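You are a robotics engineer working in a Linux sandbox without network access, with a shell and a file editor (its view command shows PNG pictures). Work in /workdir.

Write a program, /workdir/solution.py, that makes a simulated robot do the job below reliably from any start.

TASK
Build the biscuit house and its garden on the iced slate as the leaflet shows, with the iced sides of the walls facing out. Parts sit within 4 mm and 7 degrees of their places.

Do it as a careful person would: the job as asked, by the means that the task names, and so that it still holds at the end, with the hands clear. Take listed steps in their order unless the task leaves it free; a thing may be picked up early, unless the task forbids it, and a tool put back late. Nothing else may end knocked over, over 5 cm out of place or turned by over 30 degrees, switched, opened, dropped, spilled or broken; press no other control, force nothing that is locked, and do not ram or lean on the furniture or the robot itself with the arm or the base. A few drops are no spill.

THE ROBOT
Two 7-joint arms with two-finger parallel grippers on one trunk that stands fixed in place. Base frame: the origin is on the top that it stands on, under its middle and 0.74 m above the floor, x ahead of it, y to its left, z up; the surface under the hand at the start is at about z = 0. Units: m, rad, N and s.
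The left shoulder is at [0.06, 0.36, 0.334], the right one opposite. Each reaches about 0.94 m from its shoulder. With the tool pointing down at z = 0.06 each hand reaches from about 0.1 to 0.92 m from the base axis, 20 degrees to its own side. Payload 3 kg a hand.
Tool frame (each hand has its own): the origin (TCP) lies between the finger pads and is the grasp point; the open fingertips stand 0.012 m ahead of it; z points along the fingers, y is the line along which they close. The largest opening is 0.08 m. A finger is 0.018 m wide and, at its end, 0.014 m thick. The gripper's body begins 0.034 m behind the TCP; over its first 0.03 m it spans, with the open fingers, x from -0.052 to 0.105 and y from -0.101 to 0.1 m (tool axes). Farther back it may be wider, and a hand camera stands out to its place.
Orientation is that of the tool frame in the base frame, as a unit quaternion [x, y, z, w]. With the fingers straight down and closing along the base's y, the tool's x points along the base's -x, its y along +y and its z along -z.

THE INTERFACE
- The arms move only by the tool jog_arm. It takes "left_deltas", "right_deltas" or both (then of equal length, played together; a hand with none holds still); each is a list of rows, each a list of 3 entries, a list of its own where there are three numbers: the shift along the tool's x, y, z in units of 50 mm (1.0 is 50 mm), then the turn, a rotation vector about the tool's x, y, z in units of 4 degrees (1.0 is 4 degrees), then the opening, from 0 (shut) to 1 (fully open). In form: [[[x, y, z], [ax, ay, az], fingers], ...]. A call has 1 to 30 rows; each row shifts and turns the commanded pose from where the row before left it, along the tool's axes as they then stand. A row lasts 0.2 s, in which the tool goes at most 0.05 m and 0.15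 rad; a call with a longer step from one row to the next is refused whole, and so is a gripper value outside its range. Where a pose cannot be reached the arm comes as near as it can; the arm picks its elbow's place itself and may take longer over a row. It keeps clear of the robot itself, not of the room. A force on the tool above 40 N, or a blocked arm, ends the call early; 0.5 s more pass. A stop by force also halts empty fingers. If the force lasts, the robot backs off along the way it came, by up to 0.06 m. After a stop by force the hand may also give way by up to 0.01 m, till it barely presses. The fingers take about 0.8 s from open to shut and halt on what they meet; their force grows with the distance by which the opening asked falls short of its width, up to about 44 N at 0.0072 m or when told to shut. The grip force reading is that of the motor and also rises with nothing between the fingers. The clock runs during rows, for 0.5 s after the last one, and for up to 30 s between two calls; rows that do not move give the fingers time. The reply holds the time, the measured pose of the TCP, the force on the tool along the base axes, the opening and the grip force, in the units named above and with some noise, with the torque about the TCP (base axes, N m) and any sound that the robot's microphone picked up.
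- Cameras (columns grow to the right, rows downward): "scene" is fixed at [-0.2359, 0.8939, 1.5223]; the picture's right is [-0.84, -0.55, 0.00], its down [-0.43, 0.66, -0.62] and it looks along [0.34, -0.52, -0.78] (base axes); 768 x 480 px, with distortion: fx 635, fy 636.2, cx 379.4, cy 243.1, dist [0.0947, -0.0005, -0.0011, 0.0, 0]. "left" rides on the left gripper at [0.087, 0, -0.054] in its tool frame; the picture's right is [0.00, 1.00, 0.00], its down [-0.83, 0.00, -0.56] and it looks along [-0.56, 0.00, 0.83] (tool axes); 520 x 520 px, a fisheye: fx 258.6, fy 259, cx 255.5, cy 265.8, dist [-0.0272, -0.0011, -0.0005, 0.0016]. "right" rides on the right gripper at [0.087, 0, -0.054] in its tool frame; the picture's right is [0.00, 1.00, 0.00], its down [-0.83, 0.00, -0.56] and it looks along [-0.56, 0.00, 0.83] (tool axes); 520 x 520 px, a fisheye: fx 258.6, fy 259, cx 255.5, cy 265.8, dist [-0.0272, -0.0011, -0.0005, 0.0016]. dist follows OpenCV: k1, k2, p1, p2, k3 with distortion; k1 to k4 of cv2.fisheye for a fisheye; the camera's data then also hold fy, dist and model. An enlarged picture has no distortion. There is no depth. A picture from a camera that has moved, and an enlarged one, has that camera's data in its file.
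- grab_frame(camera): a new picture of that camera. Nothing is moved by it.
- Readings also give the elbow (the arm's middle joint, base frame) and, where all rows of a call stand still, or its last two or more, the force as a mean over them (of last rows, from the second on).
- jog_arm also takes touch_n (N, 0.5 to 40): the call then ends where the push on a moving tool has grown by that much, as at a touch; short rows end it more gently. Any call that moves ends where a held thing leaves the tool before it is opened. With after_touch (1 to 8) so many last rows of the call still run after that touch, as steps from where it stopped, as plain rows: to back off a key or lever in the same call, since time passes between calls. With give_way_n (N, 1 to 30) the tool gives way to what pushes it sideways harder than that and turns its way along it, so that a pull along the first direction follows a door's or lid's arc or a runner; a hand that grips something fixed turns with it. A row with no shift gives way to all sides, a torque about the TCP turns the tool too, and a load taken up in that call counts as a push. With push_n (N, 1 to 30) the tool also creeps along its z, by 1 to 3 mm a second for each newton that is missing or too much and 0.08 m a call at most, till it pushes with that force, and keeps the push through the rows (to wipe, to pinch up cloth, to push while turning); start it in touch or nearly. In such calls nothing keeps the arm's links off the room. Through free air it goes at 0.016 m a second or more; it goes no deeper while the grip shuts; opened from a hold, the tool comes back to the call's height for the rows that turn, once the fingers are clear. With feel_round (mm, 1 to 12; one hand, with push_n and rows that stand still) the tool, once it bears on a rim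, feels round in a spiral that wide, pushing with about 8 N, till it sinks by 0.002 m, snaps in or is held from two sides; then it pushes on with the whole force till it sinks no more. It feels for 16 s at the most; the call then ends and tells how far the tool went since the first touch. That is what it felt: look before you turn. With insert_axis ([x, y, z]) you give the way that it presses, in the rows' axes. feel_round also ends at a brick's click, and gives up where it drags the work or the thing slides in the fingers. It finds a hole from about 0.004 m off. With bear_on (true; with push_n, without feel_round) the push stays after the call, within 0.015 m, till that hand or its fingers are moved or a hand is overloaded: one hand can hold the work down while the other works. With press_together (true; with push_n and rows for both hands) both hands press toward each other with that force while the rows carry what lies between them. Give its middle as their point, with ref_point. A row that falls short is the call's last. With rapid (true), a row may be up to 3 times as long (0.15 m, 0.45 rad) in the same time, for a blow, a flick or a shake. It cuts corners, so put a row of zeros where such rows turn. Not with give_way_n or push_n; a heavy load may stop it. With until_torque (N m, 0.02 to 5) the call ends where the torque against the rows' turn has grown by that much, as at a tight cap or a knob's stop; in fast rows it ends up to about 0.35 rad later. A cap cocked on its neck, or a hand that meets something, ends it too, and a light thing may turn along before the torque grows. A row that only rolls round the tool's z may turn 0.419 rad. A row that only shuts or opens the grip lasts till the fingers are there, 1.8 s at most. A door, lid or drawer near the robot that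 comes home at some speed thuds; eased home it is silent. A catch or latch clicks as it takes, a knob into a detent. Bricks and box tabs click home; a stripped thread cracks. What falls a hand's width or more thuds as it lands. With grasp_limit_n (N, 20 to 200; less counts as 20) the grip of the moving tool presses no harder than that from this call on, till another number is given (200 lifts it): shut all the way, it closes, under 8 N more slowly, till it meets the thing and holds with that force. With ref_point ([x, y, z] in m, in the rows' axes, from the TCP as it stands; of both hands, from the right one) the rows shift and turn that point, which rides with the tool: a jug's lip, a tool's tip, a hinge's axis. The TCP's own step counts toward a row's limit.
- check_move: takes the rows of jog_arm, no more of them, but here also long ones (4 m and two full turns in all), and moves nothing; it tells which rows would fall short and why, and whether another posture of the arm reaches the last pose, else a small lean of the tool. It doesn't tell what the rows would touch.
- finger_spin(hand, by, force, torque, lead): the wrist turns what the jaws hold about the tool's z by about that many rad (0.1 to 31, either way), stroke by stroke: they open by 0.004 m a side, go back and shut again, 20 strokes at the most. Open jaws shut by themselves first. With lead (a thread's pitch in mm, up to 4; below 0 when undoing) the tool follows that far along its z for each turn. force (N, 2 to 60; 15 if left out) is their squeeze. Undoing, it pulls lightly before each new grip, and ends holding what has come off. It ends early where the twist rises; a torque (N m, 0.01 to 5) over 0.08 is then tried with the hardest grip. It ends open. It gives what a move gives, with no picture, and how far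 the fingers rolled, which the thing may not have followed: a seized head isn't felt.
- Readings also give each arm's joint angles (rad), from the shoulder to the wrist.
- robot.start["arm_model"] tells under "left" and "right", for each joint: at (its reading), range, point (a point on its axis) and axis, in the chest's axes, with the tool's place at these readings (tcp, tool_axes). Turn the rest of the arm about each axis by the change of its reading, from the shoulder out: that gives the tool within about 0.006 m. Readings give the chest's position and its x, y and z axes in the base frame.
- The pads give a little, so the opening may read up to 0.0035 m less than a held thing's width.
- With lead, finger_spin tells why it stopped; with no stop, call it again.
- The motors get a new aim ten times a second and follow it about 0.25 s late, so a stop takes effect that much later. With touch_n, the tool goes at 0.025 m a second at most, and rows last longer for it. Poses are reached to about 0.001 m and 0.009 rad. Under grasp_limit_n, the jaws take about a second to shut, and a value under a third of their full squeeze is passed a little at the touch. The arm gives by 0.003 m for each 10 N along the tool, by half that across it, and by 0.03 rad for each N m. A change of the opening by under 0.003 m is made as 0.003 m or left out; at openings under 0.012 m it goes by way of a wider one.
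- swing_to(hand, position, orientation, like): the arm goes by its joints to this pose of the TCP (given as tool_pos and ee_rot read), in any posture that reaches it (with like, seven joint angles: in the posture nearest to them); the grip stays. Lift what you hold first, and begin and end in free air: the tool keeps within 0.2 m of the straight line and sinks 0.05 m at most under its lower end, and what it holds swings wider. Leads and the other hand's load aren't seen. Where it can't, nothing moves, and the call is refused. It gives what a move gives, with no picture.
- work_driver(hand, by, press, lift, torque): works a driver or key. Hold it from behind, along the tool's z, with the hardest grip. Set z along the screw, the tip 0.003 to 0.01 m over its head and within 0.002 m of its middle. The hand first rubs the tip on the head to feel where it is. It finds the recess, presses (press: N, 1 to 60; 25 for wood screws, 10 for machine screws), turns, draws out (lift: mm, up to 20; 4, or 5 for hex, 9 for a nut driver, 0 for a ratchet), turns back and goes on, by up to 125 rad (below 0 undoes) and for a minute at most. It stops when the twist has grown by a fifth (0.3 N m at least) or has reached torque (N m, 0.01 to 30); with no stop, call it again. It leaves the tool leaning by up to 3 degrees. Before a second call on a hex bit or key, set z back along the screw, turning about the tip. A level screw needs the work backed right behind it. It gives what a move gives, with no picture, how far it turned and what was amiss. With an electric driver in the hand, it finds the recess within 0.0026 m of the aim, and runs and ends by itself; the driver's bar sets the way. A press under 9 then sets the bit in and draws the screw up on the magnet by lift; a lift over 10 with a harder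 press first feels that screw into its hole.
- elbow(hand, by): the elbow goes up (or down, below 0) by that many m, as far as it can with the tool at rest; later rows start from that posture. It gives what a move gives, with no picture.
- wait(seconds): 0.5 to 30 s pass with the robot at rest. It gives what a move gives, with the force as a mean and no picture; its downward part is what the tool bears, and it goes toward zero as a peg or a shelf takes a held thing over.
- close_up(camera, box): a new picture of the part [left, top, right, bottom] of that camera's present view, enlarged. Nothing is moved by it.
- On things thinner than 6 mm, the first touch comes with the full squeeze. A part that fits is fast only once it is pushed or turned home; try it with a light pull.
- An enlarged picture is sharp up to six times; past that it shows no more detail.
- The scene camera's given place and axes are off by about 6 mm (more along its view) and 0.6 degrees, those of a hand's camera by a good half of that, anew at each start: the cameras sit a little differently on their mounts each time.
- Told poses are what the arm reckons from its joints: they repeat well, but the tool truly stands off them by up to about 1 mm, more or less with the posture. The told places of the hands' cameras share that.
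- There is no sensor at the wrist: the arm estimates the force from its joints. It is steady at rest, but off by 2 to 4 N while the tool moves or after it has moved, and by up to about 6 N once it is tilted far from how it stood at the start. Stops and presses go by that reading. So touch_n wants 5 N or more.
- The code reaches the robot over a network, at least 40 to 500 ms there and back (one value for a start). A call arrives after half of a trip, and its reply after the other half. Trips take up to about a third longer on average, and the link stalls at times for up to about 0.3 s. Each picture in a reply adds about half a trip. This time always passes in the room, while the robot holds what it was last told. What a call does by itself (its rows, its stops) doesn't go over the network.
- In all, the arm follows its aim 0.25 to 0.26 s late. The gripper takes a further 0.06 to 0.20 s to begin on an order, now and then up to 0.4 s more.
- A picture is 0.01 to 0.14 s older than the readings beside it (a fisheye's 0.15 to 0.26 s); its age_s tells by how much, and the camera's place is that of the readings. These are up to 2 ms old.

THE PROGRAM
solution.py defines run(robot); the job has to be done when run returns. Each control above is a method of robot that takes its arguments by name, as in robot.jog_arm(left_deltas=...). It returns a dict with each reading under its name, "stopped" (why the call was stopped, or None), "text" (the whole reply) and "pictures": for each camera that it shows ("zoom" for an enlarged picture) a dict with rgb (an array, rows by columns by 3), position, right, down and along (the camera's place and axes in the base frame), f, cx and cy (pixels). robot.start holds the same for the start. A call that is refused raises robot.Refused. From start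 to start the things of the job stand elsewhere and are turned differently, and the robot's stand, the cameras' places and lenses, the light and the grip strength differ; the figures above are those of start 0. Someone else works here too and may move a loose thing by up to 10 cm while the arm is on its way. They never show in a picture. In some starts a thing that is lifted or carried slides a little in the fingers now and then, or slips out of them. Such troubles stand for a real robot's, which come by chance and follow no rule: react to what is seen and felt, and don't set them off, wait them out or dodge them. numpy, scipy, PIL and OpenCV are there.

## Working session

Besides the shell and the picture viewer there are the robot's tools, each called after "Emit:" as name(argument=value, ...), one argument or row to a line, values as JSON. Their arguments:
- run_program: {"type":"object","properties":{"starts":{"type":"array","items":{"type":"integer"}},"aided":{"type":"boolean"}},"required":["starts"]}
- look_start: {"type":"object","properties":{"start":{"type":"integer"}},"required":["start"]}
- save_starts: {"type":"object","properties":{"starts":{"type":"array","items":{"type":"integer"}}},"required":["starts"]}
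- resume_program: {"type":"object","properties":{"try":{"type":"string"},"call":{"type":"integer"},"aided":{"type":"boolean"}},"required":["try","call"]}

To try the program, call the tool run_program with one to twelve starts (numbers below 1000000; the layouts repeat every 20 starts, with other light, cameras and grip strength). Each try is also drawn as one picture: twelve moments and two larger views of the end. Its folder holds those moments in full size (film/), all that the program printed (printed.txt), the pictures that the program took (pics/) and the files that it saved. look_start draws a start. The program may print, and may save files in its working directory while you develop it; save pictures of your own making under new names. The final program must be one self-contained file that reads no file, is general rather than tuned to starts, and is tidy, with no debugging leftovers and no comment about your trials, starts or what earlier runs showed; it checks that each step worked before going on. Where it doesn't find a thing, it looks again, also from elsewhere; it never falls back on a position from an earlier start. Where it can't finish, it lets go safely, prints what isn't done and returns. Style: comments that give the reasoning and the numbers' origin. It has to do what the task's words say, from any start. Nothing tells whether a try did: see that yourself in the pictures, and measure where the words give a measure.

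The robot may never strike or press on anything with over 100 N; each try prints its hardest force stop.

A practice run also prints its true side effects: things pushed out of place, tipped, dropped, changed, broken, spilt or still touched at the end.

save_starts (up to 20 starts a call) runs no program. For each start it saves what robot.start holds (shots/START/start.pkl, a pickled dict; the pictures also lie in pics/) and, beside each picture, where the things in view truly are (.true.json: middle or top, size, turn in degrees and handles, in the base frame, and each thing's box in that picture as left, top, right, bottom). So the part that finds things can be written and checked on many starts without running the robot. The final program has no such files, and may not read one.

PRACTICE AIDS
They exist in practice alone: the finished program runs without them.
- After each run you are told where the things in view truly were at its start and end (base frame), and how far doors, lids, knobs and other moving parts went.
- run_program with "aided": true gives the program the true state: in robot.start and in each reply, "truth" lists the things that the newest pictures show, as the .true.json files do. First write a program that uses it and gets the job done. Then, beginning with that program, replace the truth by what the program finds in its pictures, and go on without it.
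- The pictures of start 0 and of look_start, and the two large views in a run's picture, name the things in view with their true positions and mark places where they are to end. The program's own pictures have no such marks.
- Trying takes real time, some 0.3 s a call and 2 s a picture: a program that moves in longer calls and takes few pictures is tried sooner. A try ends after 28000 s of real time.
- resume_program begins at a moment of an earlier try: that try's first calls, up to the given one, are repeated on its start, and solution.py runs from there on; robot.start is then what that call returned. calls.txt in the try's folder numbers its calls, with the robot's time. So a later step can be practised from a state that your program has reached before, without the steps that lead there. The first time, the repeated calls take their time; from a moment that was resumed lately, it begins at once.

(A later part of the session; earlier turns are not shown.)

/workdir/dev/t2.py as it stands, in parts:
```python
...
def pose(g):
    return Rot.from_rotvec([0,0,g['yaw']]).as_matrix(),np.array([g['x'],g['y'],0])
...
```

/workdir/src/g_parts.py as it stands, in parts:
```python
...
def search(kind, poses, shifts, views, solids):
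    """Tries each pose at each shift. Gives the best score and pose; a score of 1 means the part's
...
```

Emit:
run_program(
  starts=[2,4,6,10,16,18],
)

```text
start 2: the program ran to its end; ended at 684 s after 352 calls; force stops 1, the hardest at 40 N; side effects: house side is still touched; picture: runs/014_start2/film.png
truly, at the start (base frame, m): iced slate middle [0.279, -0.038, 0.014], turned 95.0 degrees; door gable middle [0.395, 0.302, 0.054], turned -90.0 degrees; biscuit wall middle [0.395, 0.173, 0.036], turned -90.0 degrees; biscuit roof middle [0.42, -0.265, 0.031], turned -90.0 degrees; biscuit fence middle [0.325, 0.338, 0.026], turned -90.0 degrees; round window gable middle [0.46, 0.302, 0.054], turned -90.0 degrees; biscuit wall middle [0.46, 0.173, 0.036], turned -90.0 degrees; biscuit roof middle [0.42, -0.36, 0.031], turned -90.0 degrees; biscuit fence middle [0.325, 0.258, 0.026], turned -90.0 degrees; wafer roll middle [0.259, 0.295, 0.024], turned 0.0 degrees; chocolate stick middle [0.46, -0.445, 0.046], turned -90.0 degrees; large star biscuit middle [0.289, -0.237, 0.016], turned 88.0 degrees; medium star biscuit middle [0.28, -0.393, 0.016], turned -90.0 degrees; small star biscuit middle [0.28, -0.332, 0.016], turned -90.0 degrees; tiny star biscuit middle [0.256, -0.534, 0.006], turned -76.0 degrees; meringue tip middle [0.495, -0.454, 0.027], turned -161.0 degrees
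truly, at the end (base frame, m): iced slate middle [0.279, -0.038, 0.014], turned 95.0 degrees; door gable middle [0.312, -0.077, 0.06], turned 95.0 degrees; biscuit wall middle [0.259, -0.128, 0.243], turned 4.0 degrees; biscuit roof middle [0.42, -0.265, 0.031], turned -90.0 degrees; biscuit fence middle [0.325, 0.338, 0.026], turned -90.0 degrees; round window gable middle [0.206, -0.086, 0.06], turned -86.0 degrees; biscuit wall middle [0.253, -0.036, 0.042], turned -175.0 degrees; biscuit roof middle [0.42, -0.36, 0.031], turned -90.0 degrees; biscuit fence middle [0.325, 0.258, 0.026], turned -90.0 degrees; sugar snowman middle [0.17, 0.259, 0.024], turned 124.0 degrees; chocolate stick middle [0.46, -0.445, 0.046], turned -90.0 degrees; large star biscuit middle [0.289, -0.237, 0.016], turned 88.0 degrees; medium star biscuit middle [0.28, -0.393, 0.016], turned -90.0 degrees; small star biscuit middle [0.28, -0.332, 0.016], turned -90.0 degrees; tiny star biscuit middle [0.256, -0.534, 0.006], turned -76.0 degrees; meringue tip middle [0.495, -0.454, 0.027], turned -161.0 degrees
Trouble with the round window gable: it slipped out of the fingers.
Trouble with the wall: it does not go into its place.
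Not done: wall, roof, roof, wafer roll, chocolate stick, large star, medium star, small star, tiny star, meringue tip, fence, fence, snowman

start 4: the program ran to its end; ended at 329 s after 197 calls; force stops 0; side effects: house star large is still touched; picture: runs/014_start4/film.png
truly, at the start (base frame, m): iced slate middle [0.322, 0.051, 0.014], turned -23.0 degrees; door gable middle [0.39, 0.401, 0.054], turned -92.0 degrees; biscuit wall middle [0.387, 0.272, 0.036], turned -92.0 degrees; biscuit roof middle [0.42, -0.165, 0.031], turned -90.0 degrees; biscuit fence middle [0.321, 0.439, 0.026], turned -92.0 degrees; round window gable middle [0.455, 0.399, 0.054], turned -92.0 degrees; biscuit wall middle [0.452, 0.27, 0.036], turned -92.0 degrees; biscuit roof middle [0.42, -0.26, 0.031], turned -90.0 degrees; biscuit fence middle [0.319, 0.359, 0.026], turned -92.0 degrees; wafer roll middle [0.254, 0.397, 0.024], turned -2.0 degrees; chocolate stick middle [0.46, -0.345, 0.046], turned -90.0 degrees; large star biscuit middle [0.28, -0.16, 0.016], turned -90.0 degrees; medium star biscuit middle [0.28, -0.293, 0.016], turned -90.0 degrees; small star biscuit middle [0.28, -0.232, 0.016], turned -90.0 degrees; tiny star biscuit middle [0.28, -0.35, 0.016], turned -90.0 degrees; meringue tip middle [0.404, -0.349, 0.027], turned 149.0 degrees
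truly, at the end (base frame, m): iced slate middle [0.322, 0.051, 0.014], turned -23.0 degrees; door gable middle [0.39, 0.401, 0.054], turned -92.0 degrees; biscuit wall middle [0.387, 0.272, 0.036], turned -92.0 degrees; biscuit roof middle [0.42, -0.165, 0.031], turned -90.0 degrees; biscuit fence middle [0.321, 0.439, 0.026], turned -92.0 degrees; round window gable middle [0.455, 0.399, 0.054], turned -92.0 degrees; biscuit wall middle [0.452, 0.27, 0.036], turned -92.0 degrees; biscuit roof middle [0.42, -0.26, 0.031], turned -90.0 degrees; biscuit fence middle [0.319, 0.359, 0.026], turned -92.0 degrees; wafer roll middle [0.254, 0.397, 0.024], turned -2.0 degrees; sugar snowman middle [0.222, 0.284, 0.034], turned 10.0 degrees; chocolate stick middle [0.416, 0.045, 0.052], turned -111.0 degrees; large star biscuit middle [0.415, 0.047, 0.23], turned 97.0 degrees; medium star biscuit middle [0.28, -0.293, 0.016], turned -90.0 degrees; small star biscuit middle [0.28, -0.232, 0.016], turned -90.0 degrees; tiny star biscuit middle [0.28, -0.35, 0.016], turned -90.0 degrees
Trouble with the large star: it does not go into its place.
Not done: round window gable, door gable, wall, wall, roof, roof, wafer roll, large star, medium star, small star, tiny star, meringue tip, fence, fence, snowman

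start 6: the program ran to its end; ended at 1605 s after 688 calls; force stops 0; side effects: house star medium is still touched; picture: runs/014_start6/film.png
truly, at the start (base frame, m): iced slate middle [0.333, 0.065, 0.014], turned -92.0 degrees; door gable middle [0.395, 0.402, 0.054], turned -90.0 degrees; biscuit wall middle [0.395, 0.273, 0.036], turned -90.0 degrees; biscuit roof middle [0.42, -0.165, 0.031], turned -90.0 degrees; biscuit fence middle [0.325, 0.438, 0.026], turned -90.0 degrees; round window gable middle [0.46, 0.402, 0.054], turned -90.0 degrees; biscuit wall middle [0.46, 0.273, 0.036], turned -90.0 degrees; biscuit roof middle [0.42, -0.26, 0.031], turned -90.0 degrees; biscuit fence middle [0.325, 0.358, 0.026], turned -90.0 degrees; wafer roll middle [0.259, 0.395, 0.024], turned 0.0 degrees; sugar snowman middle [0.32, 0.499, 0.024], turned -10.0 degrees; chocolate stick middle [0.46, -0.345, 0.046], turned -90.0 degrees; large star biscuit middle [0.284, -0.123, 0.016], turned 92.0 degrees; medium star biscuit middle [0.28, -0.293, 0.016], turned -90.0 degrees; small star biscuit middle [0.265, -0.231, 0.016], turned 146.0 degrees; tiny star biscuit middle [0.28, -0.35, 0.016], turned -90.0 degrees
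truly, at the end (base frame, m): iced slate middle [0.333, 0.065, 0.014], turned -92.0 degrees; door gable middle [0.395, 0.402, 0.054], turned -90.0 degrees; biscuit wall middle [0.395, 0.273, 0.036], turned -90.0 degrees; biscuit roof middle [0.42, -0.165, 0.031], turned -90.0 degrees; biscuit fence middle [0.325, 0.438, 0.026], turned -90.0 degrees; round window gable middle [0.46, 0.402, 0.054], turned -90.0 degrees; biscuit wall middle [0.46, 0.273, 0.036], turned -90.0 degrees; biscuit roof middle [0.42, -0.26, 0.031], turned -90.0 degrees; biscuit fence middle [0.325, 0.358, 0.026], turned -90.0 degrees; wafer roll middle [0.259, 0.395, 0.024], turned 0.0 degrees; sugar snowman middle [0.268, -0.019, 0.04], turned -106.0 degrees; chocolate stick middle [0.36, -0.026, 0.052], turned -112.0 degrees; large star biscuit middle [0.36, -0.026, 0.034], turned -32.0 degrees; medium star biscuit middle [0.36, -0.026, 0.229], turned 149.0 degrees; small star biscuit middle [0.265, -0.231, 0.016], turned 146.0 degrees; tiny star biscuit middle [0.28, -0.35, 0.016], turned -90.0 degrees
Trouble with the fence: the way to it is blocked.
Trouble with the fence: the way to it is blocked.
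Trouble with the fence: the way to it is blocked.
Trouble with the fence: the way to it is blocked.
Trouble with the fence: the way to it is blocked.
Trouble with the fence: the way to it is blocked.
Trouble with the fence: the way to it is blocked.
Trouble with the fence: the way to it is blocked.
Trouble with the fence: the way to it is blocked.
Trouble with the fence: the way to it is blocked.
Trouble with the fence: the way to it is blocked.
Trouble with the fence: the way to it is blocked.
Trouble with the medium star: the way to it is blocked.
Trouble with the medium star: the way to it is blocked.
Trouble with the medium star: the right hand finds no place to watch from.
Not done: round window gable, door gable, wall, wall, roof, roof, wafer roll, medium star, small star, tiny star, meringue tip, fence, fence

start 10: the program ran to its end; ended at 4423 s after 2037 calls; force stops 0; side effects: none; picture: runs/014_start10/film.png
truly, at the start (base frame, m): iced slate middle [0.266, 0.06, 0.014], turned -22.0 degrees; door gable middle [0.395, 0.402, 0.054], turned -90.0 degrees; biscuit wall middle [0.395, 0.273, 0.036], turned -90.0 degrees; biscuit roof middle [0.42, -0.165, 0.031], turned -90.0 degrees; biscuit fence middle [0.325, 0.438, 0.026], turned -90.0 degrees; round window gable middle [0.46, 0.402, 0.054], turned -90.0 degrees; biscuit wall middle [0.46, 0.273, 0.036], turned -90.0 degrees; biscuit roof middle [0.42, -0.26, 0.031], turned -90.0 degrees; biscuit fence middle [0.325, 0.358, 0.026], turned -90.0 degrees; wafer roll middle [0.259, 0.395, 0.024], turned 0.0 degrees; sugar snowman middle [0.35, 0.278, 0.034], turned -5.0 degrees; chocolate stick middle [0.46, -0.345, 0.046], turned -90.0 degrees; large star biscuit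 middle [0.28, -0.16, 0.016], turned -90.0 degrees; medium star biscuit middle [0.28, -0.293, 0.016], turned -90.0 degrees; small star biscuit middle [0.28, -0.232, 0.016], turned -90.0 degrees; tiny star biscuit middle [0.28, -0.418, 0.006], turned -46.0 degrees
truly, at the end (base frame, m): iced slate middle [0.266, 0.06, 0.014], turned -22.0 degrees; door gable middle [0.395, 0.402, 0.054], turned -90.0 degrees; biscuit wall middle [0.395, 0.273, 0.036], turned -90.0 degrees; biscuit roof middle [0.42, -0.165, 0.031], turned -90.0 degrees; biscuit fence middle [0.325, 0.438, 0.026], turned -90.0 degrees; round window gable middle [0.46, 0.402, 0.054], turned -90.0 degrees; biscuit wall middle [0.46, 0.273, 0.036], turned -90.0 degrees; biscuit roof middle [0.42, -0.26, 0.031], turned -90.0 degrees; biscuit fence middle [0.325, 0.358, 0.026], turned -90.0 degrees; wafer roll middle [0.259, 0.395, 0.024], turned 0.0 degrees; sugar snowman middle [0.35, 0.278, 0.034], turned -5.0 degrees; chocolate stick middle [0.361, 0.055, 0.052], turned -76.0 degrees; large star biscuit middle [0.36, 0.055, 0.034], turned 158.0 degrees; medium star biscuit middle [0.28, -0.293, 0.016], turned -90.0 degrees; small star biscuit middle [0.36, 0.054, 0.045], turned -22.0 degrees; tiny star biscuit middle [0.28, -0.418, 0.006], turned -46.0 degrees
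Trouble with the large star: no grasp suits it.
Trouble with the large star: no grasp suits it.
Trouble with the large star: no grasp suits it.
Trouble with the medium star: the way to it is blocked.
Trouble with the medium star: the way to it is blocked.
Trouble with the medium star: the way to it is blocked.
Trouble with the medium star: the way to it is blocked.
Trouble with the medium star: the way to it is blocked.
Trouble with the medium star: the way to it is blocked.
Trouble with the small star: the way to it is blocked.
Trouble with the tiny star: the way to it is blocked.
Trouble with the tiny star: the way to it is blocked.
Trouble with the tiny star: the way to it is blocked.
Trouble with the tiny star: the way to it is blocked.
Trouble with the tiny star: the way to it is blocked.
Trouble with the tiny star: the way to it is blocked.
Trouble with the meringue tip: it is no longer where it was seen.
Trouble with the meringue tip: the way to it is blocked.
Trouble with the meringue tip: the way to it is blocked.
Trouble with the meringue tip: the way to it is blocked.
Trouble with the meringue tip: the way to it is blocked.
Trouble with the meringue tip: the way to it is blocked.
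Trouble with the fence: the way to it is blocked.
Trouble with the fence: the way to it is blocked.
Trouble with the fence: the way to it is blocked.
Trouble with the fence: the way to it is blocked.
Trouble with the fence: the way to it is blocked.
Trouble with the fence: the way to it is blocked.
Trouble with the fence: the way to it is blocked.
Trouble with the fence: the way to it is blocked.
Trouble with the fence: the way to it is blocked.
Trouble with the fence: the way to it is blocked.
Trouble with the fence: the way to it is blocked.
Trouble with the fence: the way to it is blocked.
Trouble with the snowman: the way to it is blocked.
Trouble with the snowman: the way to it is blocked.
Trouble with the snowman: the way to it is blocked.
Trouble with the snowman: the way to it is blocked.
Trouble with the snowman: the way to it is blocked.
Trouble with the snowman: the way to it is blocked.
Not done: round window gable, door gable, wall, wall, roof, roof, wafer roll, medium star, tiny star, meringue tip, fence, fence, snowman

start 16: the program ran to its end; ended at 192 s after 95 calls; force stops 0; side effects: none; picture: runs/014_start16/film.png
truly, at the start (base frame, m): iced slate middle [0.264, 0.073, 0.014], turned 12.0 degrees; door gable middle [0.395, 0.402, 0.054], turned -90.0 degrees; biscuit wall middle [0.395, 0.273, 0.036], turned -90.0 degrees; biscuit roof middle [0.42, -0.165, 0.031], turned -90.0 degrees; biscuit fence middle [0.325, 0.438, 0.026], turned -90.0 degrees; round window gable middle [0.46, 0.402, 0.054], turned -90.0 degrees; biscuit wall middle [0.46, 0.273, 0.036], turned -90.0 degrees; biscuit roof middle [0.42, -0.26, 0.031], turned -90.0 degrees; biscuit fence middle [0.325, 0.358, 0.026], turned -90.0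 degrees; wafer roll middle [0.259, 0.395, 0.024], turned 0.0 degrees; chocolate stick middle [0.46, -0.345, 0.046], turned -90.0 degrees; large star biscuit middle [0.251, -0.139, 0.016], turned -161.0 degrees; medium star biscuit middle [0.28, -0.293, 0.016], turned -90.0 degrees; small star biscuit middle [0.28, -0.232, 0.016], turned -90.0 degrees; tiny star biscuit middle [0.279, -0.368, 0.016], turned -130.0 degrees; meringue tip middle [0.319, -0.203, 0.027], turned 1.0 degrees
truly, at the end (base frame, m): iced slate middle [0.264, 0.073, 0.014], turned 12.0 degrees; door gable middle [0.395, 0.402, 0.054], turned -90.0 degrees; biscuit wall middle [0.395, 0.273, 0.036], turned -90.0 degrees; biscuit roof middle [0.42, -0.165, 0.031], turned -90.0 degrees; biscuit fence middle [0.325, 0.438, 0.026], turned -90.0 degrees; round window gable middle [0.208, 0.139, 0.06], turned -169.0 degrees; biscuit wall middle [0.46, 0.273, 0.036], turned -90.0 degrees; biscuit roof middle [0.42, -0.26, 0.031], turned -90.0 degrees; biscuit fence middle [0.325, 0.358, 0.026], turned -90.0 degrees; wafer roll middle [0.259, 0.395, 0.024], turned 0.0 degrees; sugar snowman middle [0.189, 0.28, 0.024], turned 28.0 degrees; large star biscuit middle [0.251, -0.139, 0.016], turned -161.0 degrees; medium star biscuit middle [0.28, -0.293, 0.016], turned -90.0 degrees; small star biscuit middle [0.28, -0.232, 0.016], turned -90.0 degrees; meringue tip middle [0.319, -0.203, 0.027], turned 1.0 degrees; roof board middle [0.36, -0.25, 0.012], turned -90.0 degrees
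el_height(arm.pose))
    ~~~~~~~~^^^^^^^^^^^^^^^^^^^^^^^^^^^^
  File "solution.py", line 709, in move
    reply = self.call("jog_arm", **{self.hand + "_deltas": rows[first:first + 30]}, **options)
  File "solution.py", line 1980, in call
    r=_call(self,control,**a)
  File "solution.py", line 676, in call
    reply = getattr(self.robot, control)(**arguments)
           ~~~~~~~~~~~~^^
Refused: 1.00125 is not a number from 0 to 1

start 18: the program ran to its end; ended at 231 s after 127 calls; force stops 0; side effects: none; picture: runs/014_start18/film.png
truly, at the start (base frame, m): iced slate middle [0.344, 0.052, 0.014], turned -100.0 degrees; door gable middle [0.395, 0.402, 0.054], turned -90.0 degrees; biscuit wall middle [0.395, 0.273, 0.036], turned -90.0 degrees; biscuit roof middle [0.42, -0.165, 0.031], turned -90.0 degrees; biscuit fence middle [0.325, 0.438, 0.026], turned -90.0 degrees; round window gable middle [0.46, 0.402, 0.054], turned -90.0 degrees; biscuit wall middle [0.46, 0.273, 0.036], turned -90.0 degrees; biscuit roof middle [0.42, -0.26, 0.031], turned -90.0 degrees; biscuit fence middle [0.325, 0.358, 0.026], turned -90.0 degrees; wafer roll middle [0.259, 0.395, 0.024], turned 0.0 degrees; sugar snowman middle [0.312, 0.25, 0.034], turned -124.0 degrees; chocolate stick middle [0.46, -0.345, 0.046], turned -90.0 degrees; large star biscuit middle [0.28, -0.16, 0.016], turned -90.0 degrees; medium star biscuit middle [0.268, -0.429, 0.006], turned 97.0 degrees; small star biscuit middle [0.28, -0.232, 0.016], turned -90.0 degrees; tiny star biscuit middle [0.261, -0.353, 0.016], turned 135.0 degrees
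truly, at the end (base frame, m): iced slate middle [0.344, 0.052, 0.014], turned -100.0 degrees; door gable middle [0.395, 0.402, 0.054], turned -90.0 degrees; biscuit wall middle [0.395, 0.273, 0.036], turned -90.0 degrees; biscuit roof middle [0.42, -0.165, 0.031], turned -90.0 degrees; biscuit fence middle [0.325, 0.438, 0.026], turned -90.0 degrees; round window gable middle [0.427, 0.08, 0.06], turned 79.0 degrees; biscuit wall middle [0.46, 0.273, 0.036], turned -90.0 degrees; biscuit roof middle [0.42, -0.26, 0.031], turned -90.0 degrees; biscuit fence middle [0.325, 0.358, 0.026], turned -90.0 degrees; wafer roll middle [0.259, 0.395, 0.024], turned 0.0 degrees; sugar snowman middle [0.312, 0.25, 0.034], turned -124.0 degrees; large star biscuit middle [0.28, -0.16, 0.016], turned -90.0 degrees; medium star biscuit middle [0.268, -0.429, 0.006], turned 97.0 degrees; small star biscuit middle [0.28, -0.232, 0.016], turned -90.0 degrees; tiny star biscuit middle [0.261, -0.353, 0.016], turned 135.0 degrees; meringue tip middle [0.312, -0.294, 0.027], turned -31.0 degrees
vel_height(arm.pose))
    ~~~~~~~~^^^^^^^^^^^^^^^^^^^^^^^^^^^^
  File "solution.py", line 709, in move
    reply = self.call("jog_arm", **{self.hand + "_deltas": rows[first:first + 30]}, **options)
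  File "solution.py", line 1980, in call
    r=_call(self,control,**a)
  File "solution.py", line 676, in call
    reply = getattr(self.robot, control)(**arguments)
           ~~~~~~~~~~~~^^
Refused: 1.0025 is not a number from 0 to 1
```

```bash
cd /workdir; for s in 2 4 6 10 16 18; do tail -1 runs/014_start$s/log.txt; done; grep -h leant runs/014*/log.txt | cut -c1-200| head; grep -v ' fit \|  slate \|icing' runs/014_start2/log.txt | cut -c1-210 | head -120
```

```text
 352 END real 1230 cpu 126
 197 END real 563 cpu 65
 688 END real 2904 cpu 759
2037 END real 8363 cpu 1524
  95 END real 338 cpu 53
 127 END real 384 cpu 64
   0 cwd /workdir/runs/014_start2
   0 layout 2
  28 calibrated left [0.98 1.   1.  ] [ 0.2781 -0.0368 -0.    ] 94.7
  56 calibrated right [0.98 1.   0.99] [ 0.2788 -0.0374 -0.    ] 94.59
  56 == FILL round window gable clock 89.3 real 187
  56 PLAN round window gable left 0.2 [0.0 -0.0 81.5 -0.0 180.0 0.0]
  58    !! jog_arm left left joints allow a turn about the tool's z of: [2.269, -3.491] F [0.0, -1.1, -0.3] gap 0.0161
  59  confirm round window gable 0.74 0.97 [1.7 -0.0 0.3 -0.9 -0.9 -0.0]
  60    !! jog_arm left left joints allow a turn about the tool's z of: [2.094, -3.491] F [1.7, 0.3, -0.6] gap 0.0161
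  61    !! jog_arm left left joints allow a turn about the tool's z of: [2.094, -3.491] F [1.0, -0.1, -0.4] gap 0.0161
  62    !! jog_arm left left joints allow a turn about the tool's z of: [2.094, -3.491] F [0.6, -0.9, -0.8] gap 0.0161
  63    !! jog_arm left left joints allow a turn about the tool's z of: [2.094, -3.491] F [1.1, -1.8, -0.9] gap 0.0161
  64    !! jog_arm left left joints allow a turn about the tool's z of: [2.094, -3.491] F [-0.1, -0.7, -0.8] gap 0.0161
  65    !! jog_arm left left joints allow a turn about the tool's z of: [2.269, -4.363] F [0.3, -0.8, 0.3] gap 0.0161
  66    !! jog_arm left left joints allow a turn about the tool's z of: [2.269, -4.363] F [0.4, -0.7, 0.4] gap 0.0065
  66  grip 0.0065 0.006 [-0.4 -0.2 -0.2 -0.2 -0.2 0.3]
  67    !! jog_arm left left joints allow a turn about the tool's z of: [2.094, -3.491] F [0.5, -0.2, -1.6] gap 0.0065
  68    !! jog_arm left left joints allow a turn about the tool's z of: [2.967, -3.665] F [0.5, -0.7, -1.8] gap 0.0065
  73   held [(525, 525, 1.0), (126, 126, 1.0), (166, 177, 0.92)] [0.3, 0.7, -0.4, 0.0, -0.0, -0.1, 0.7, 0.2, -0.5, 0.3, -0.0, 0.2]
  74    !! jog_arm left left joints allow a turn about the tool's z of: [3.491, -2.269] | stopped in row 4 (left hand): the held thing left the tool; the commanded pose is now the measured one F [0.3, 0.0, -0.5
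  74 stopped left stopped in row 4 (left hand): the held thing left the tool; the commanded pose is now the measured one [-0.0005  0.0004  0.0003]
  75    !! jog_arm left left joints allow a turn about the tool's z of: [3.491, -2.443] F [-0.2, -0.6, 0.0] gap 0.0
  75 TROUBLE it slipped out of the fingers
  76    !! jog_arm left left joints allow a turn about the tool's z of: [3.491, -2.443] F [-0.9, -0.6, 0.5] gap 0.0797
  77    !! jog_arm left left joints allow a turn about the tool's z of: [3.491, -2.269] F [0.6, -0.9, -1.7] gap 0.0797
 115 PLAN round window gable left 0.31 [-0.0 0.0 81.5 -0.0 180.0 0.0]
 119    !! jog_arm left left joints allow a turn about the tool's z of: [3.316, -2.269] F [1.8, 0.0, -0.2] gap 0.0459
 120  confirm round window gable 0.69 0.9 [1.3 -1.0 0.3 -1.5 -0.6 -0.2]
 121    !! jog_arm left left joints allow a turn about the tool's z of: [3.491, -2.443] F [0.6, -0.6, -1.1] gap 0.0158
 122    !! jog_arm left left joints allow a turn about the tool's z of: [3.491, -2.443] F [1.1, -1.7, -0.7] gap 0.0158
 123    !! jog_arm left left joints allow a turn about the tool's z of: [3.491, -2.443] F [0.3, -1.1, -0.1] gap 0.0158
 124    !! jog_arm left left joints allow a turn about the tool's z of: [3.491, -2.443] F [-0.3, -1.2, -0.2] gap 0.0158
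 125    !! jog_arm left left joints allow a turn about the tool's z of: [3.491, -2.443] F [0.3, -1.4, -0.4] gap 0.0158
 126    !! jog_arm left left joints allow a turn about the tool's z of: [4.189, -2.967] F [0.2, -0.3, 0.7] gap 0.0158
 127    !! jog_arm left left joints allow a turn about the tool's z of: [4.189, -2.967] F [0.5, -0.4, 0.9] gap 0.0062
 127  grip 0.0062 0.006 [-0.4 -0.1 -0.4 -0.0 0.3 -0.1]
 128    !! jog_arm left left joints allow a turn about the tool's z of: [4.189, -2.443] F [0.6, -1.5, -1.9] gap 0.0062
 129    !! jog_arm left left joints allow a turn about the tool's z of: [3.316, -2.269] F [-0.1, -1.0, -0.8] gap 0.0062
 134   held [(525, 525, 1.0), (126, 127, 0.99), (170, 179, 0.92)] [0.5, 0.4, -0.1, 0.1, -0.0, -0.1, 1.1, 0.2, -2.3, 0.4, 0.1, -0.3]
 135    !! jog_arm left left joints allow a turn about the tool's z of: [3.491, -2.443] F [0.3, -0.8, 0.0] gap 0.0062
 136    !! jog_arm left left joints allow a turn about the tool's z of: [3.491, -2.443] F [0.6, 0.5, -0.6] gap 0.0062
 138   held [(388, 444, 0.77), (126, 126, 0.98), (180, 181, 0.96)] [-0.0, -0.3, 0.5, -0.1, 0.0, -0.1, -0.2, -0.1, -0.2, 0.1, 0.1, 0.0]
 139    !! jog_arm left left joints allow a turn about the tool's z of: [4.189, -2.443] F [0.5, -0.8, -0.6] gap 0.0062
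 140    !! jog_arm left left joints allow a turn about the tool's z of: [4.189, -2.443] F [0.9, -1.7, -0.2] gap 0.0062
 141    !! jog_arm left left joints allow a turn about the tool's z of: [4.189, -2.967] F [0.8, -0.5, -0.8] gap 0.0062
 142    !! jog_arm left left joints allow a turn about the tool's z of: [4.189, -2.967] F [0.6, -1.2, -0.7] gap 0.0062
 143    !! jog_arm left left joints allow a turn about the tool's z of: [4.189, -2.443] F [0.1, 0.1, -1.1] gap 0.0062
 144    !! jog_arm left left joints allow a turn about the tool's z of: [4.189, -2.967] | stopped in row 5 (left hand): the force on the tool changed by as much as was asked; the commanded pose now lies on the 
 144 stopped left stopped in row 5 (left hand): the force on the tool changed by as much as was asked; the commanded pose now lies on the row's line, as far along as the tool got [ 0.0015 -0.0001  0.0104]
 145    !! jog_arm left left joints allow a turn about the tool's z of: [4.189, -2.967] | the left tool went since the first touch: [-0.0013, -0.0011, -0.0101] | stopped in row 2 (left hand): it sank and bears 
 145   felt ['chest axes: [[1.0, 0.0, 0.0], [0.0, 1.0, 0.0], [0.0, 0.0, 1.0]]', 'stopped in row 2 (left hand): it sank and bears again, or is held from two sides; the commanded pose is now the measured one']
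 147   held [(329, 400, 0.79), (73, 73, 0.96), (117, 118, 0.97)] [0.1, -0.3, 0.4, 0.0, -0.1, -0.1, 0.0, -0.0, 0.1, -0.1, 0.0, -0.1]
 147  seated round window gable [0.8 -0.7 0.1 -0.1 0.0 0.4] [0.0011 0.0071]
 148    !! jog_arm left left joints allow a turn about the tool's z of: [4.189, -2.967] F [0.7, -0.9, -0.3] gap 0.0164
 149    !! jog_arm left left joints allow a turn about the tool's z of: [3.491, -2.443] F [0.1, -0.1, -1.1] gap 0.0164
 150    !! jog_arm left left joints allow a turn about the tool's z of: [3.316, -2.269] F [-0.6, -0.5, 0.0] gap 0.0164
 152  remeasure round window gable 0.71 0.92 [0.3 0.6 0.6 0.1 -0.2 -0.2]
 152  DONE round window gable [1.1 -0.1 0.7 0.1 -0.1 0.2] [0.0012 0.0045]
 152 == FILL door gable clock 303.6 real 495
 152 PLAN door gable right 0.4 [-0.0 0.0 81.5 -0.0 180.0 -0.0]
 153    !! jog_arm left left joints allow a turn about the tool's z of: [3.491, -2.269] F [0.8, 0.5, -0.2] gap 0.0164
 157    !! jog_arm right right joints allow a turn about the tool's z of: [5.76, -0.349] F [-1.0, -0.4, 1.6] gap 0.0161
 158  confirm door gable 0.52 0.71 [1.0 -1.1 0.3 -1.8 -0.6 -0.6]
 159    !! jog_arm right right joints allow a turn about the tool's z of: [5.934, -0.349] F [0.1, -0.2, 2.1] gap 0.0161
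 160    !! jog_arm right right joints allow a turn about the tool's z of: [5.934, -0.349] F [-0.4, -0.8, 1.8] gap 0.0161
 161    !! jog_arm right right joints allow a turn about the tool's z of: [5.934, -0.349] F [-0.3, -0.9, 2.0] gap 0.0161
 162    !! jog_arm right right joints allow a turn about the tool's z of: [5.934, -0.349] F [-0.7, -0.8, 2.0] gap 0.0161
 163    !! jog_arm right right joints allow a turn about the tool's z of: [5.934, -0.349] F [-1.5, -1.2, 1.1] gap 0.0161
 164    !! jog_arm right right joints allow a turn about the tool's z of: [5.934, -0.349] F [0.1, -0.4, 2.5] gap 0.0161
 165    !! jog_arm right right joints allow a turn about the tool's z of: [5.934, -0.349] F [0.1, -0.1, 2.7] gap 0.0065
 165  grip 0.0065 0.006 [0.5 0.1 -0.2 -0.3 0.0 0.0]
 166    !! jog_arm right right joints allow a turn about the tool's z of: [5.934, -0.349] F [-0.3, -0.4, 0.0] gap 0.0065
 167    !! jog_arm right right joints allow a turn about the tool's z of: [5.76, -0.349] F [-0.4, -0.8, 1.9] gap 0.0065
 169    !! jog_arm left left joints allow a turn about the tool's z of: [4.014, -3.665] F [0.9, -1.3, -1.0] gap 0.08
 174   held [(439, 455, 0.91), (99, 111, 0.87), (113, 115, 0.97)] [-0.1, -2.3, -0.3, -0.2, 0.0, -0.1, 0.3, 0.1, -0.7, 0.0, 0.1, 0.0]
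 175    !! jog_arm right right joints allow a turn about the tool's z of: [2.967, -2.793] F [0.4, -1.2, 1.0] gap 0.0065
 176    !! jog_arm right right joints allow a turn about the tool's z of: [2.793, -2.793] F [0.3, -1.4, 1.2] gap 0.0065
 178   held [(409, 418, 0.98), (97, 99, 0.95), (163, 167, 0.95)] [0.6, -2.5, 0.5, -0.3, 0.2, -0.0, -0.4, -0.3, -0.0, -0.4, 0.3, 0.0]
 179    !! jog_arm right right joints allow a turn about the tool's z of: [2.793, -2.793] F [-0.7, -1.2, 1.0] gap 0.0065
 180    !! jog_arm right right joints allow a turn about the tool's z of: [2.793, -2.793] F [0.0, -2.0, 1.3] gap 0.0065
 181    !! jog_arm right right joints allow a turn about the tool's z of: [2.793, -2.793] F [-0.1, -1.9, 0.3] gap 0.0065
 182    !! jog_arm right right joints allow a turn about the tool's z of: [2.793, -2.793] F [-0.6, -1.6, 0.3] gap 0.0065
 183    !! jog_arm right right joints allow a turn about the tool's z of: [2.793, -2.793] F [0.1, -1.3, 0.6] gap 0.0065
 184    !! jog_arm right right joints allow a turn about the tool's z of: [2.793, -2.793] | stopped in row 6 (right hand): the force on the tool changed by as much as was asked; the commanded pose now lies on t
 184 stopped right stopped in row 6 (right hand): the force on the tool changed by as much as was asked; the commanded pose now lies on the row's line, as far along as the tool got [-0.      0.0006  0.0105]
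 185    !! jog_arm right right joints allow a turn about the tool's z of: [2.793, -2.793] | the right tool went since the first touch: [-0.0009, 0.0003, -0.0004] F [2.5, -1.9, 4.8] gap 0.0065
 185   felt ['chest position: [0.0002, -0.0001, 0.3341]', 'chest axes: [[1.0, 0.0, 0.0], [0.0, 1.0, 0.0], [0.0, 0.0, 1.0]]']
 187   held [(404, 405, 1.0), (86, 94, 0.87), (104, 108, 0.95)] [0.3, -2.5, 0.3, -0.2, 0.2, -0.0, 0.1, 0.2, 0.1, -0.2, 1.4, 0.7]
 187  seated door gable [-0.8 0.5 0.5 -0.7 1.1 1.3] [0.0011 0.032 ]
 188    !! jog_arm right right joints allow a turn about the tool's z of: [2.793, -2.793] F [1.8, -2.9, -0.3] gap 0.0164
 189    !! jog_arm right right joints allow a turn about the tool's z of: [2.967, -2.793] F [-0.2, -1.7, 0.3] gap 0.0164
 190    !! jog_arm right right joints allow a turn about the tool's z of: [3.665, -2.967] F [1.1, -1.6, 1.4] gap 0.0164
 192  remeasure door gable 0.67 0.87 [0.5 -0.2 0.4 0.5 -0.7 -0.5]
 192  DONE door gable [-0.3 0.3 0.9 -0.2 0.4 0.8] [0.001  0.0169]
 192 == FILL wall clock 384.4 real 627
 192 PLAN wall left 0.12 [-0.0 -0.0 49.5 0.0 180.0 0.0]
 193    !! jog_arm left left joints allow a turn about the tool's z of: [1.92, -4.014] F [-1.1, -1.9, -1.4] gap 0.08
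 195    !! jog_arm left left joints allow a turn about the tool's z of: [2.618, -3.142] F [1.0, 0.0, -0.9] gap 0.0384
 196  confirm wall 0.76 0.88 [0.8 0.4 0.3 -1.0 -0.5 -0.2]
 197    !! jog_arm left left joints allow a turn about the tool's z of: [3.316, -4.014] F [0.5, -0.3, -0.8] gap 0.0164
 198    !! jog_arm left left joints allow a turn about the tool's z of: [3.316, -4.014] F [1.3, 0.5, -0.5] gap 0.0164
 199    !! jog_arm left left joints allow a turn about the tool's z of: [3.316, -4.014] F [0.5, -0.1, -1.0] gap 0.0164
 200    !! jog_arm left left joints allow a turn about the tool's z of: [3.316, -4.014] F [0.4, -0.2, -1.5] gap 0.0164
 201    !! jog_arm left left joints allow a turn about the tool's z of: [3.316, -4.014] F [0.6, 0.0, -0.9] gap 0.0164
 202    !! jog_arm left left joints allow a turn about the tool's z of: [3.316, -4.014] F [0.4, -0.6, 0.6] gap 0.0164
 203    !! jog_arm left left joints allow a turn about the tool's z of: [3.316, -4.014] F [0.3, -0.5, 0.6] gap 0.0062
 203  grip 0.0062 0.006 [-0.1 0.3 0.5 -0.1 0.2 0.1]
 204    !! jog_arm left left joints allow a turn about the tool's z of: [3.316, -4.014] F [0.7, -1.4, -0.5] gap 0.0062
 205    !! jog_arm left left joints allow a turn about the tool's z of: [2.443, -3.316] F [-0.2, -0.3, -0.9] gap 0.0062
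 206    !! jog_arm right right joints allow a turn about the tool's z of: [3.665, -3.665] F [-0.4, -1.2, -0.9] gap 0.0164
 209    !! jog_arm right right joints allow a turn about the tool's z of: [2.443, -4.887] F [0.8, 0.0, 0.8] gap 0.08
 213   held [(442, 442, 1.0), (90, 113, 0.75), (135, 135, 0.98)] [0.8, 0.9, 0.2, 0.1, -0.1, 0.1, 0.1, 0.8, -0.8, 0.2, 0.1, -0.0]
 214    !! jog_arm left left joints allow a turn about the tool's z of: [2.094, -3.491] F [-0.4, -0.2, -0.4] gap 0.0062
 215    !! jog_arm left left joints allow a turn about the tool's z of: [2.094, -3.491] F [0.1, 0.4, -0.1] gap 0.0062
 216    !! jog_arm left left joints allow a turn about the tool's z of: [2.793, -4.363] F [0.3, -0.5, -0.1] gap 0.0062
 218   held [(368, 382, 0.91), (59, 82, 0.68), (62, 93, 0.66)] [-1.4, 0.6, 0.9, 0.1, -0.1, 0.1, 1.0, -0.2, 0.4, 0.2, 0.1, -0.1]
 219    !! jog_arm left left joints allow a turn about the tool's z of: [2.443, -4.712] F [0.0, -1.4, -0.2] gap 0.0062
 220    !! jog_arm left left joints allow a turn about the tool's z of: [2.443, -4.712] F [-1.0, -1.0, -1.2] gap 0.0062
 221    !! jog_arm left left joints allow a turn about the tool's z of: [2.443, -4.712] F [-1.0, -0.5, -1.5] gap 0.0062
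 222    !! jog_arm left left joints allow a turn about the tool's z of: [2.443, -4.712] F [-0.7, -0.4, -1.4] gap 0.0062
```

```bash
cd /workdir; cat > dev/lg.py <<'E'
import sys,re,glob
f=glob.glob('/workdir/runs/%s_start%s/log.txt'%tuple(sys.argv[1].split(':')))[0]
a,b=(int(x) for x in sys.argv[2:4]) if len(sys.argv)>3 else (0,99999)
drop=sys.argv[4] if len(sys.argv)>4 else ' fit |  slate |icing|felt|^ *\\d+ stopped'
last=None;n=0
for l in open(f):
    m=re.match(r' *(\d+) ',l)
    if m and not a<=int(m[1])<=b: continue
    if re.search(drop,l): continue
    if '!!' in l:
        l=re.sub(r"(left|right) joints allow a turn about the tool's z of: \[.*?\]( \| )?",'',l)
        if re.search(r'(left|right) +F ',l): continue
        l=re.sub(r'; the commanded pose.*?(?= F |$)','',l).replace('the force on the tool changed by as much as was asked','touch').replace('jog_arm ','')
        l=re.sub(r'stopped in (row \d+) \(\w+ hand\)',r'\1',l)
    l=re.sub(r' +',' ',l.rstrip()).replace(', ',',').replace('-0.0,','0,').replace('0.0,','0,')
    k=l.split(' ',2)[-1] if l.startswith(' ') else l.split(' ',1)[-1]
    if k==last: n+=1;continue
    if n: print('   x%d'%(n+1))
    last=k;n=0;print(l[:230])
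E
python dev/lg.py 014:2 218 400; ls runs/014_start2/film
```

```text
 218 held [(368,382,0.91),(59,82,0.68),(62,93,0.66)] [-1.4,0.6,0.9,0.1,-0.1,0.1,1.0,-0.2,0.4,0.2,0.1,-0.1]
 226 held [(290,307,0.93),(28,41,0.68),(9,30,0.3)] [-1.6,0.5,1.1,0,-0.2,0.1,0,0.3,-0.5,0,-0.6,0.0]
 226 held [(290,307,0.93),(24,76,0.32),(2,41,0.05)] [-1.6,0.5,1.1,0,-0.2,0.1,0.9,-0.2,0.1,0.1,-5.6,-0.1]
 226 seated wall [0.7 0.5 0.6 0.1 -0.7 0.1] [0.0008 0.012 ]
 231 remeasure wall 0.49 0.95 [0.3 -1.9 -0.2 -2.4 0.7 -0.0]
 231 DONE wall [1.0 -1.4 0.4 -2.2 0.1 0.1] [0.0012 0.0389]
 231 == FILL wall clock 450.0 real 727
 231 PLAN wall left 0.85 [0.6 0.0 50.9 -0.0 -170.0 0.0]
 235 confirm wall 0.81 0.91 [0.0 0.8 0.2 -0.8 0.1 -0.1]
 240 grip 0.0056 0.006 [-0.1 -0.2 -0.3 0.2 -0.2 0.2]
 247 held [(463,476,0.9),(117,121,0.95),(88,88,1.0)] [-0.5,0.7,0.5,0.1,-0.1,-0.1,0.9,0.2,-1.0,0.3,0.2,-0.2]
 252 held [(247,285,0.86),(82,86,0.95),(56,58,0.97)] [-1.3,-0.2,0.7,-0.1,-0.3,-0.1,-0.2,-0.2,1.2,0,0.1,-0.1]
 255 held [(137,267,0.51),(88,100,0.88),(43,56,0.77)] [0,-0.5,0.4,0,-0.1,0.1,-1.2,0.4,-1.0,-0.2,-0.2,0.1]
 258 held [(136,281,0.48),(84,92,0.9),(56,59,0.95)] [0.2,-1.2,0.3,0,0,0.2,-1.0,0,0.2,0,-0.1,0.0]
 259 !! left row 11: touch F [-1.1,-0.4,2.3] gap 0.0056
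 264 !! left row 5: touch F [2.4,-0.4,1.4] gap 0.0059
 265 !! left the left tool went since the first touch: [0.0029,0.0001,-0.0003] F [-1.0,-1.6,4.4] gap 0.0059
 267 held [(153,262,0.58),(70,88,0.8),(68,74,0.92)] [-0.7,-1.9,0.7,0,-0.1,0.5,0.3,-0.2,-3.3,-0.1,-0.1,-0.1]
 267 seated wall [2.4 -0.5 14.7 -0.3 -0.1 3.8] [0.0149 0.0666]
 271 held [(135,272,0.5),(64,78,0.76),(50,53,0.92)] [0.1,-1.4,0.4,0,0,0.4,-0.1,0.4,0.4,-0.2,-0.2,0.3]
 274 held [(135,274,0.49),(74,97,0.75),(50,54,0.91)] [0.1,-1.6,0.4,0,-0.1,0.4,-0.3,-0.3,-0.7,0,0.2,0.1]
 275 !! left row 10: touch F [0.4,-0.3,0.5] gap 0.0059
 279 !! left row 1: the force on the tool passed its limit at 40 N (the readings are from after the stop) F [0.4,-0.6,0.4] gap 0.0059
 280 !! left row 6: touch F [-0.8,-0.3,-0.3] gap 0.0059
 281 !! left the left tool went since the first touch: [0.0006,-0.0022,-0.0099] | row 2: it sank and bears again,or is held from two sides F [0,0,1.3] gap 0.0059
 283 held [(101,231,0.43),(63,75,0.8),(19,82,0.23)] [1.3,-2.4,0,0,-0.1,0.4,-2.3,-0.2,-0.8,0,0.1,-0.1]
 283 held [(97,222,0.41),(69,102,0.59),(30,58,0.41)] [0.1,-2.4,0.4,0,-0.2,0.3,-2.2,-0.3,-1.0,-0.1,-5.7,0.0]
 283 seated wall [3.3 -6.9 6.1 -1.3 -0.4 -0.0] [0.0093 0.0237]
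 285 !! left row 4: touch F [0,-0.6,2.1] gap 0.0062
 287 held [(141,263,0.53),(53,91,0.58),(73,88,0.82)] [-0.4,-2.7,0.5,0.1,0,0.6,1.2,0.2,-0.4,-0.1,0.3,-0.2]
 290 held [(133,272,0.49),(73,93,0.78),(46,55,0.84)] [-0.1,-1.8,0.7,0,0,0.4,1.1,-0.5,0.4,-0.1,0.6,0.0]
 291 !! left row 11: touch F [3.1,-0.6,2.7] gap 0.0062
 296 !! left row 4: touch F [0.4,-1.6,1.1] gap 0.0062
 297 !! left the left tool went since the first touch: [0.0017,-0.0007,-0.0008] F [1.6,-1.0,2.8] gap 0.0062
 299 held [(107,242,0.44),(53,86,0.62),(33,85,0.36)] [0.4,-2.5,0.5,0,0,0.4,-3.0,0.9,-1.8,0,-0.2,-0.1]
 299 held [(106,243,0.43),(52,82,0.63),(67,83,0.77)] [-0.3,-2.5,0.7,0,0,0.4,-1.5,0.7,0.5,0,-0.3,-0.1]
 299 seated wall [2.3 0.5 15.5 -0.5 -0.4 0.3] [0.0157 0.0122]
 303 held [(130,253,0.5),(58,83,0.7),(37,47,0.77)] [-0.3,-2.1,0.9,0.1,-0.1,0.5,0.2,-0.4,-0.4,0,0.6,-0.1]
 306 held [(132,266,0.49),(61,93,0.66),(37,49,0.76)] [-0.6,-2.0,0.9,0.1,-0.1,0.5,0.3,0.6,0.6,0,0.3,-0.1]
 307 !! left row 11: touch F [-1.6,-0.5,2.3] gap 0.0062
 312 !! left row 5: touch F [1.9,-1.4,-0.2] gap 0.0062
 313 !! left the left tool went since the first touch: [0.0006,-0.0035,-0.0101] | row 2: it sank and bears again,or is held from two sides F [-0.3,-0.6,1.1] gap 0.0062
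 315 held [(37,171,0.17),(43,70,0.59),(17,28,0.57)] [0.2,-0.2,0.1,0,0,-0.7,0.1,-0.3,-2.4,0,1.0,-0.0]
 315 held [(36,173,0.16),(43,90,0.47),(11,60,0.13)] [-0.4,-0.2,-0.1,0,0,-0.7,-0.4,-0.4,0.9,0,-0.7,-0.0]
 315 seated wall [3.8 -5.5 1.8 -0.0 1.0 1.3] [0.0072 0.0281]
 319 held [(131,264,0.47),(59,87,0.67),(19,47,0.4)] [0.5,-2.5,0.6,0.1,0,0.5,-1.2,0,-1.8,0,0,0.1]
 319 held [(136,262,0.5),(57,98,0.56),(8,35,0.2)] [0.6,-2.5,0.5,0.1,0,0.6,-2.3,-0.1,0.3,0.1,-0.5,0.0]
 322 held [(123,258,0.47),(57,79,0.72),(44,49,0.9)] [-0.6,-2.4,1.0,0.1,-0.1,0.5,1.8,-0.1,-2.2,0,-0.5,-0.0]
 325 held [(116,242,0.48),(57,80,0.71),(30,44,0.59)] [-0.1,-1.9,0.7,0.1,-0.1,0.5,0.1,0.3,-0.1,0,-0.4,0.0]
 326 !! left row 11: touch F [-0.3,-1.5,3.4] gap 0.0062
 331 !! left row 4: touch F [0.9,-1.2,-0.8] gap 0.0062
 332 !! left the left tool went since the first touch: [-0.0001,0.0003,-0.0005] F [1.6,-1.4,3.4] gap 0.0062
 334 held [(77,200,0.34),(51,64,0.8),(18,67,0.25)] [0,1.1,0.7,-0.1,0,0.3,-0.8,0.3,-2.0,0,2.6,-0.0]
 334 held [(76,199,0.34),(59,103,0.56),(2,36,0.03)] [0.2,1.1,0.6,-0.1,0,0.3,0.3,0.1,-2.0,0.1,3.9,0.2]
 334 seated wall [3.7 1.1 12.3 0.6 2.7 0.9] [0.0133 0.0511]
 338 held [(98,225,0.4),(51,70,0.73),(22,31,0.48)] [-0.4,-2.8,0.7,0.1,-0.1,0.5,1.4,-0.2,-1.7,0,-0.1,0.0]
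 341 held [(121,226,0.51),(53,68,0.78),(24,26,0.92)] [-1.9,-2.4,0.5,0.1,-0.1,0.6,0,-0.2,-0.6,0,-1.9,-0.0]
 347 !! left row 4: touch F [2.4,0,1.0] gap 0.0062
 348 !! left the left tool went since the first touch: [0.0008,-0.0031,-0.0101] | row 2: it sank and bears again,or is held from two sides F [2.3,-0.7,1.1] gap 0.0062
 350 held [(43,113,0.38),(36,54,0.67),(0,0,0.0)] [0.3,1.2,-0.1,0,0,0.4,0.4,-0.2,-3.2,0,3.9,-0.1]
 350 held [(43,113,0.38),(18,37,0.49),(8,71,0.11)] [0.3,1.2,-0.1,0,0,0.4,0.7,-0.4,0.2,0,0.8,-0.0]
 350 seated wall [0.8 -5.9 3.3 -0.2 4.5 -0.1] [0.0072 0.0786]
 351 TROUBLE it does not go into its place
 351 GAVE UP still holding
 352 END real 1230 cpu 126
00_0s.png
01_24s.png
02_48s.png
03_70s.png
04_122s.png
05_154s.png
06_196s.png
07_276s.png
08_341s.png
09_443s.png
10_551s.png
11_684s.png
```

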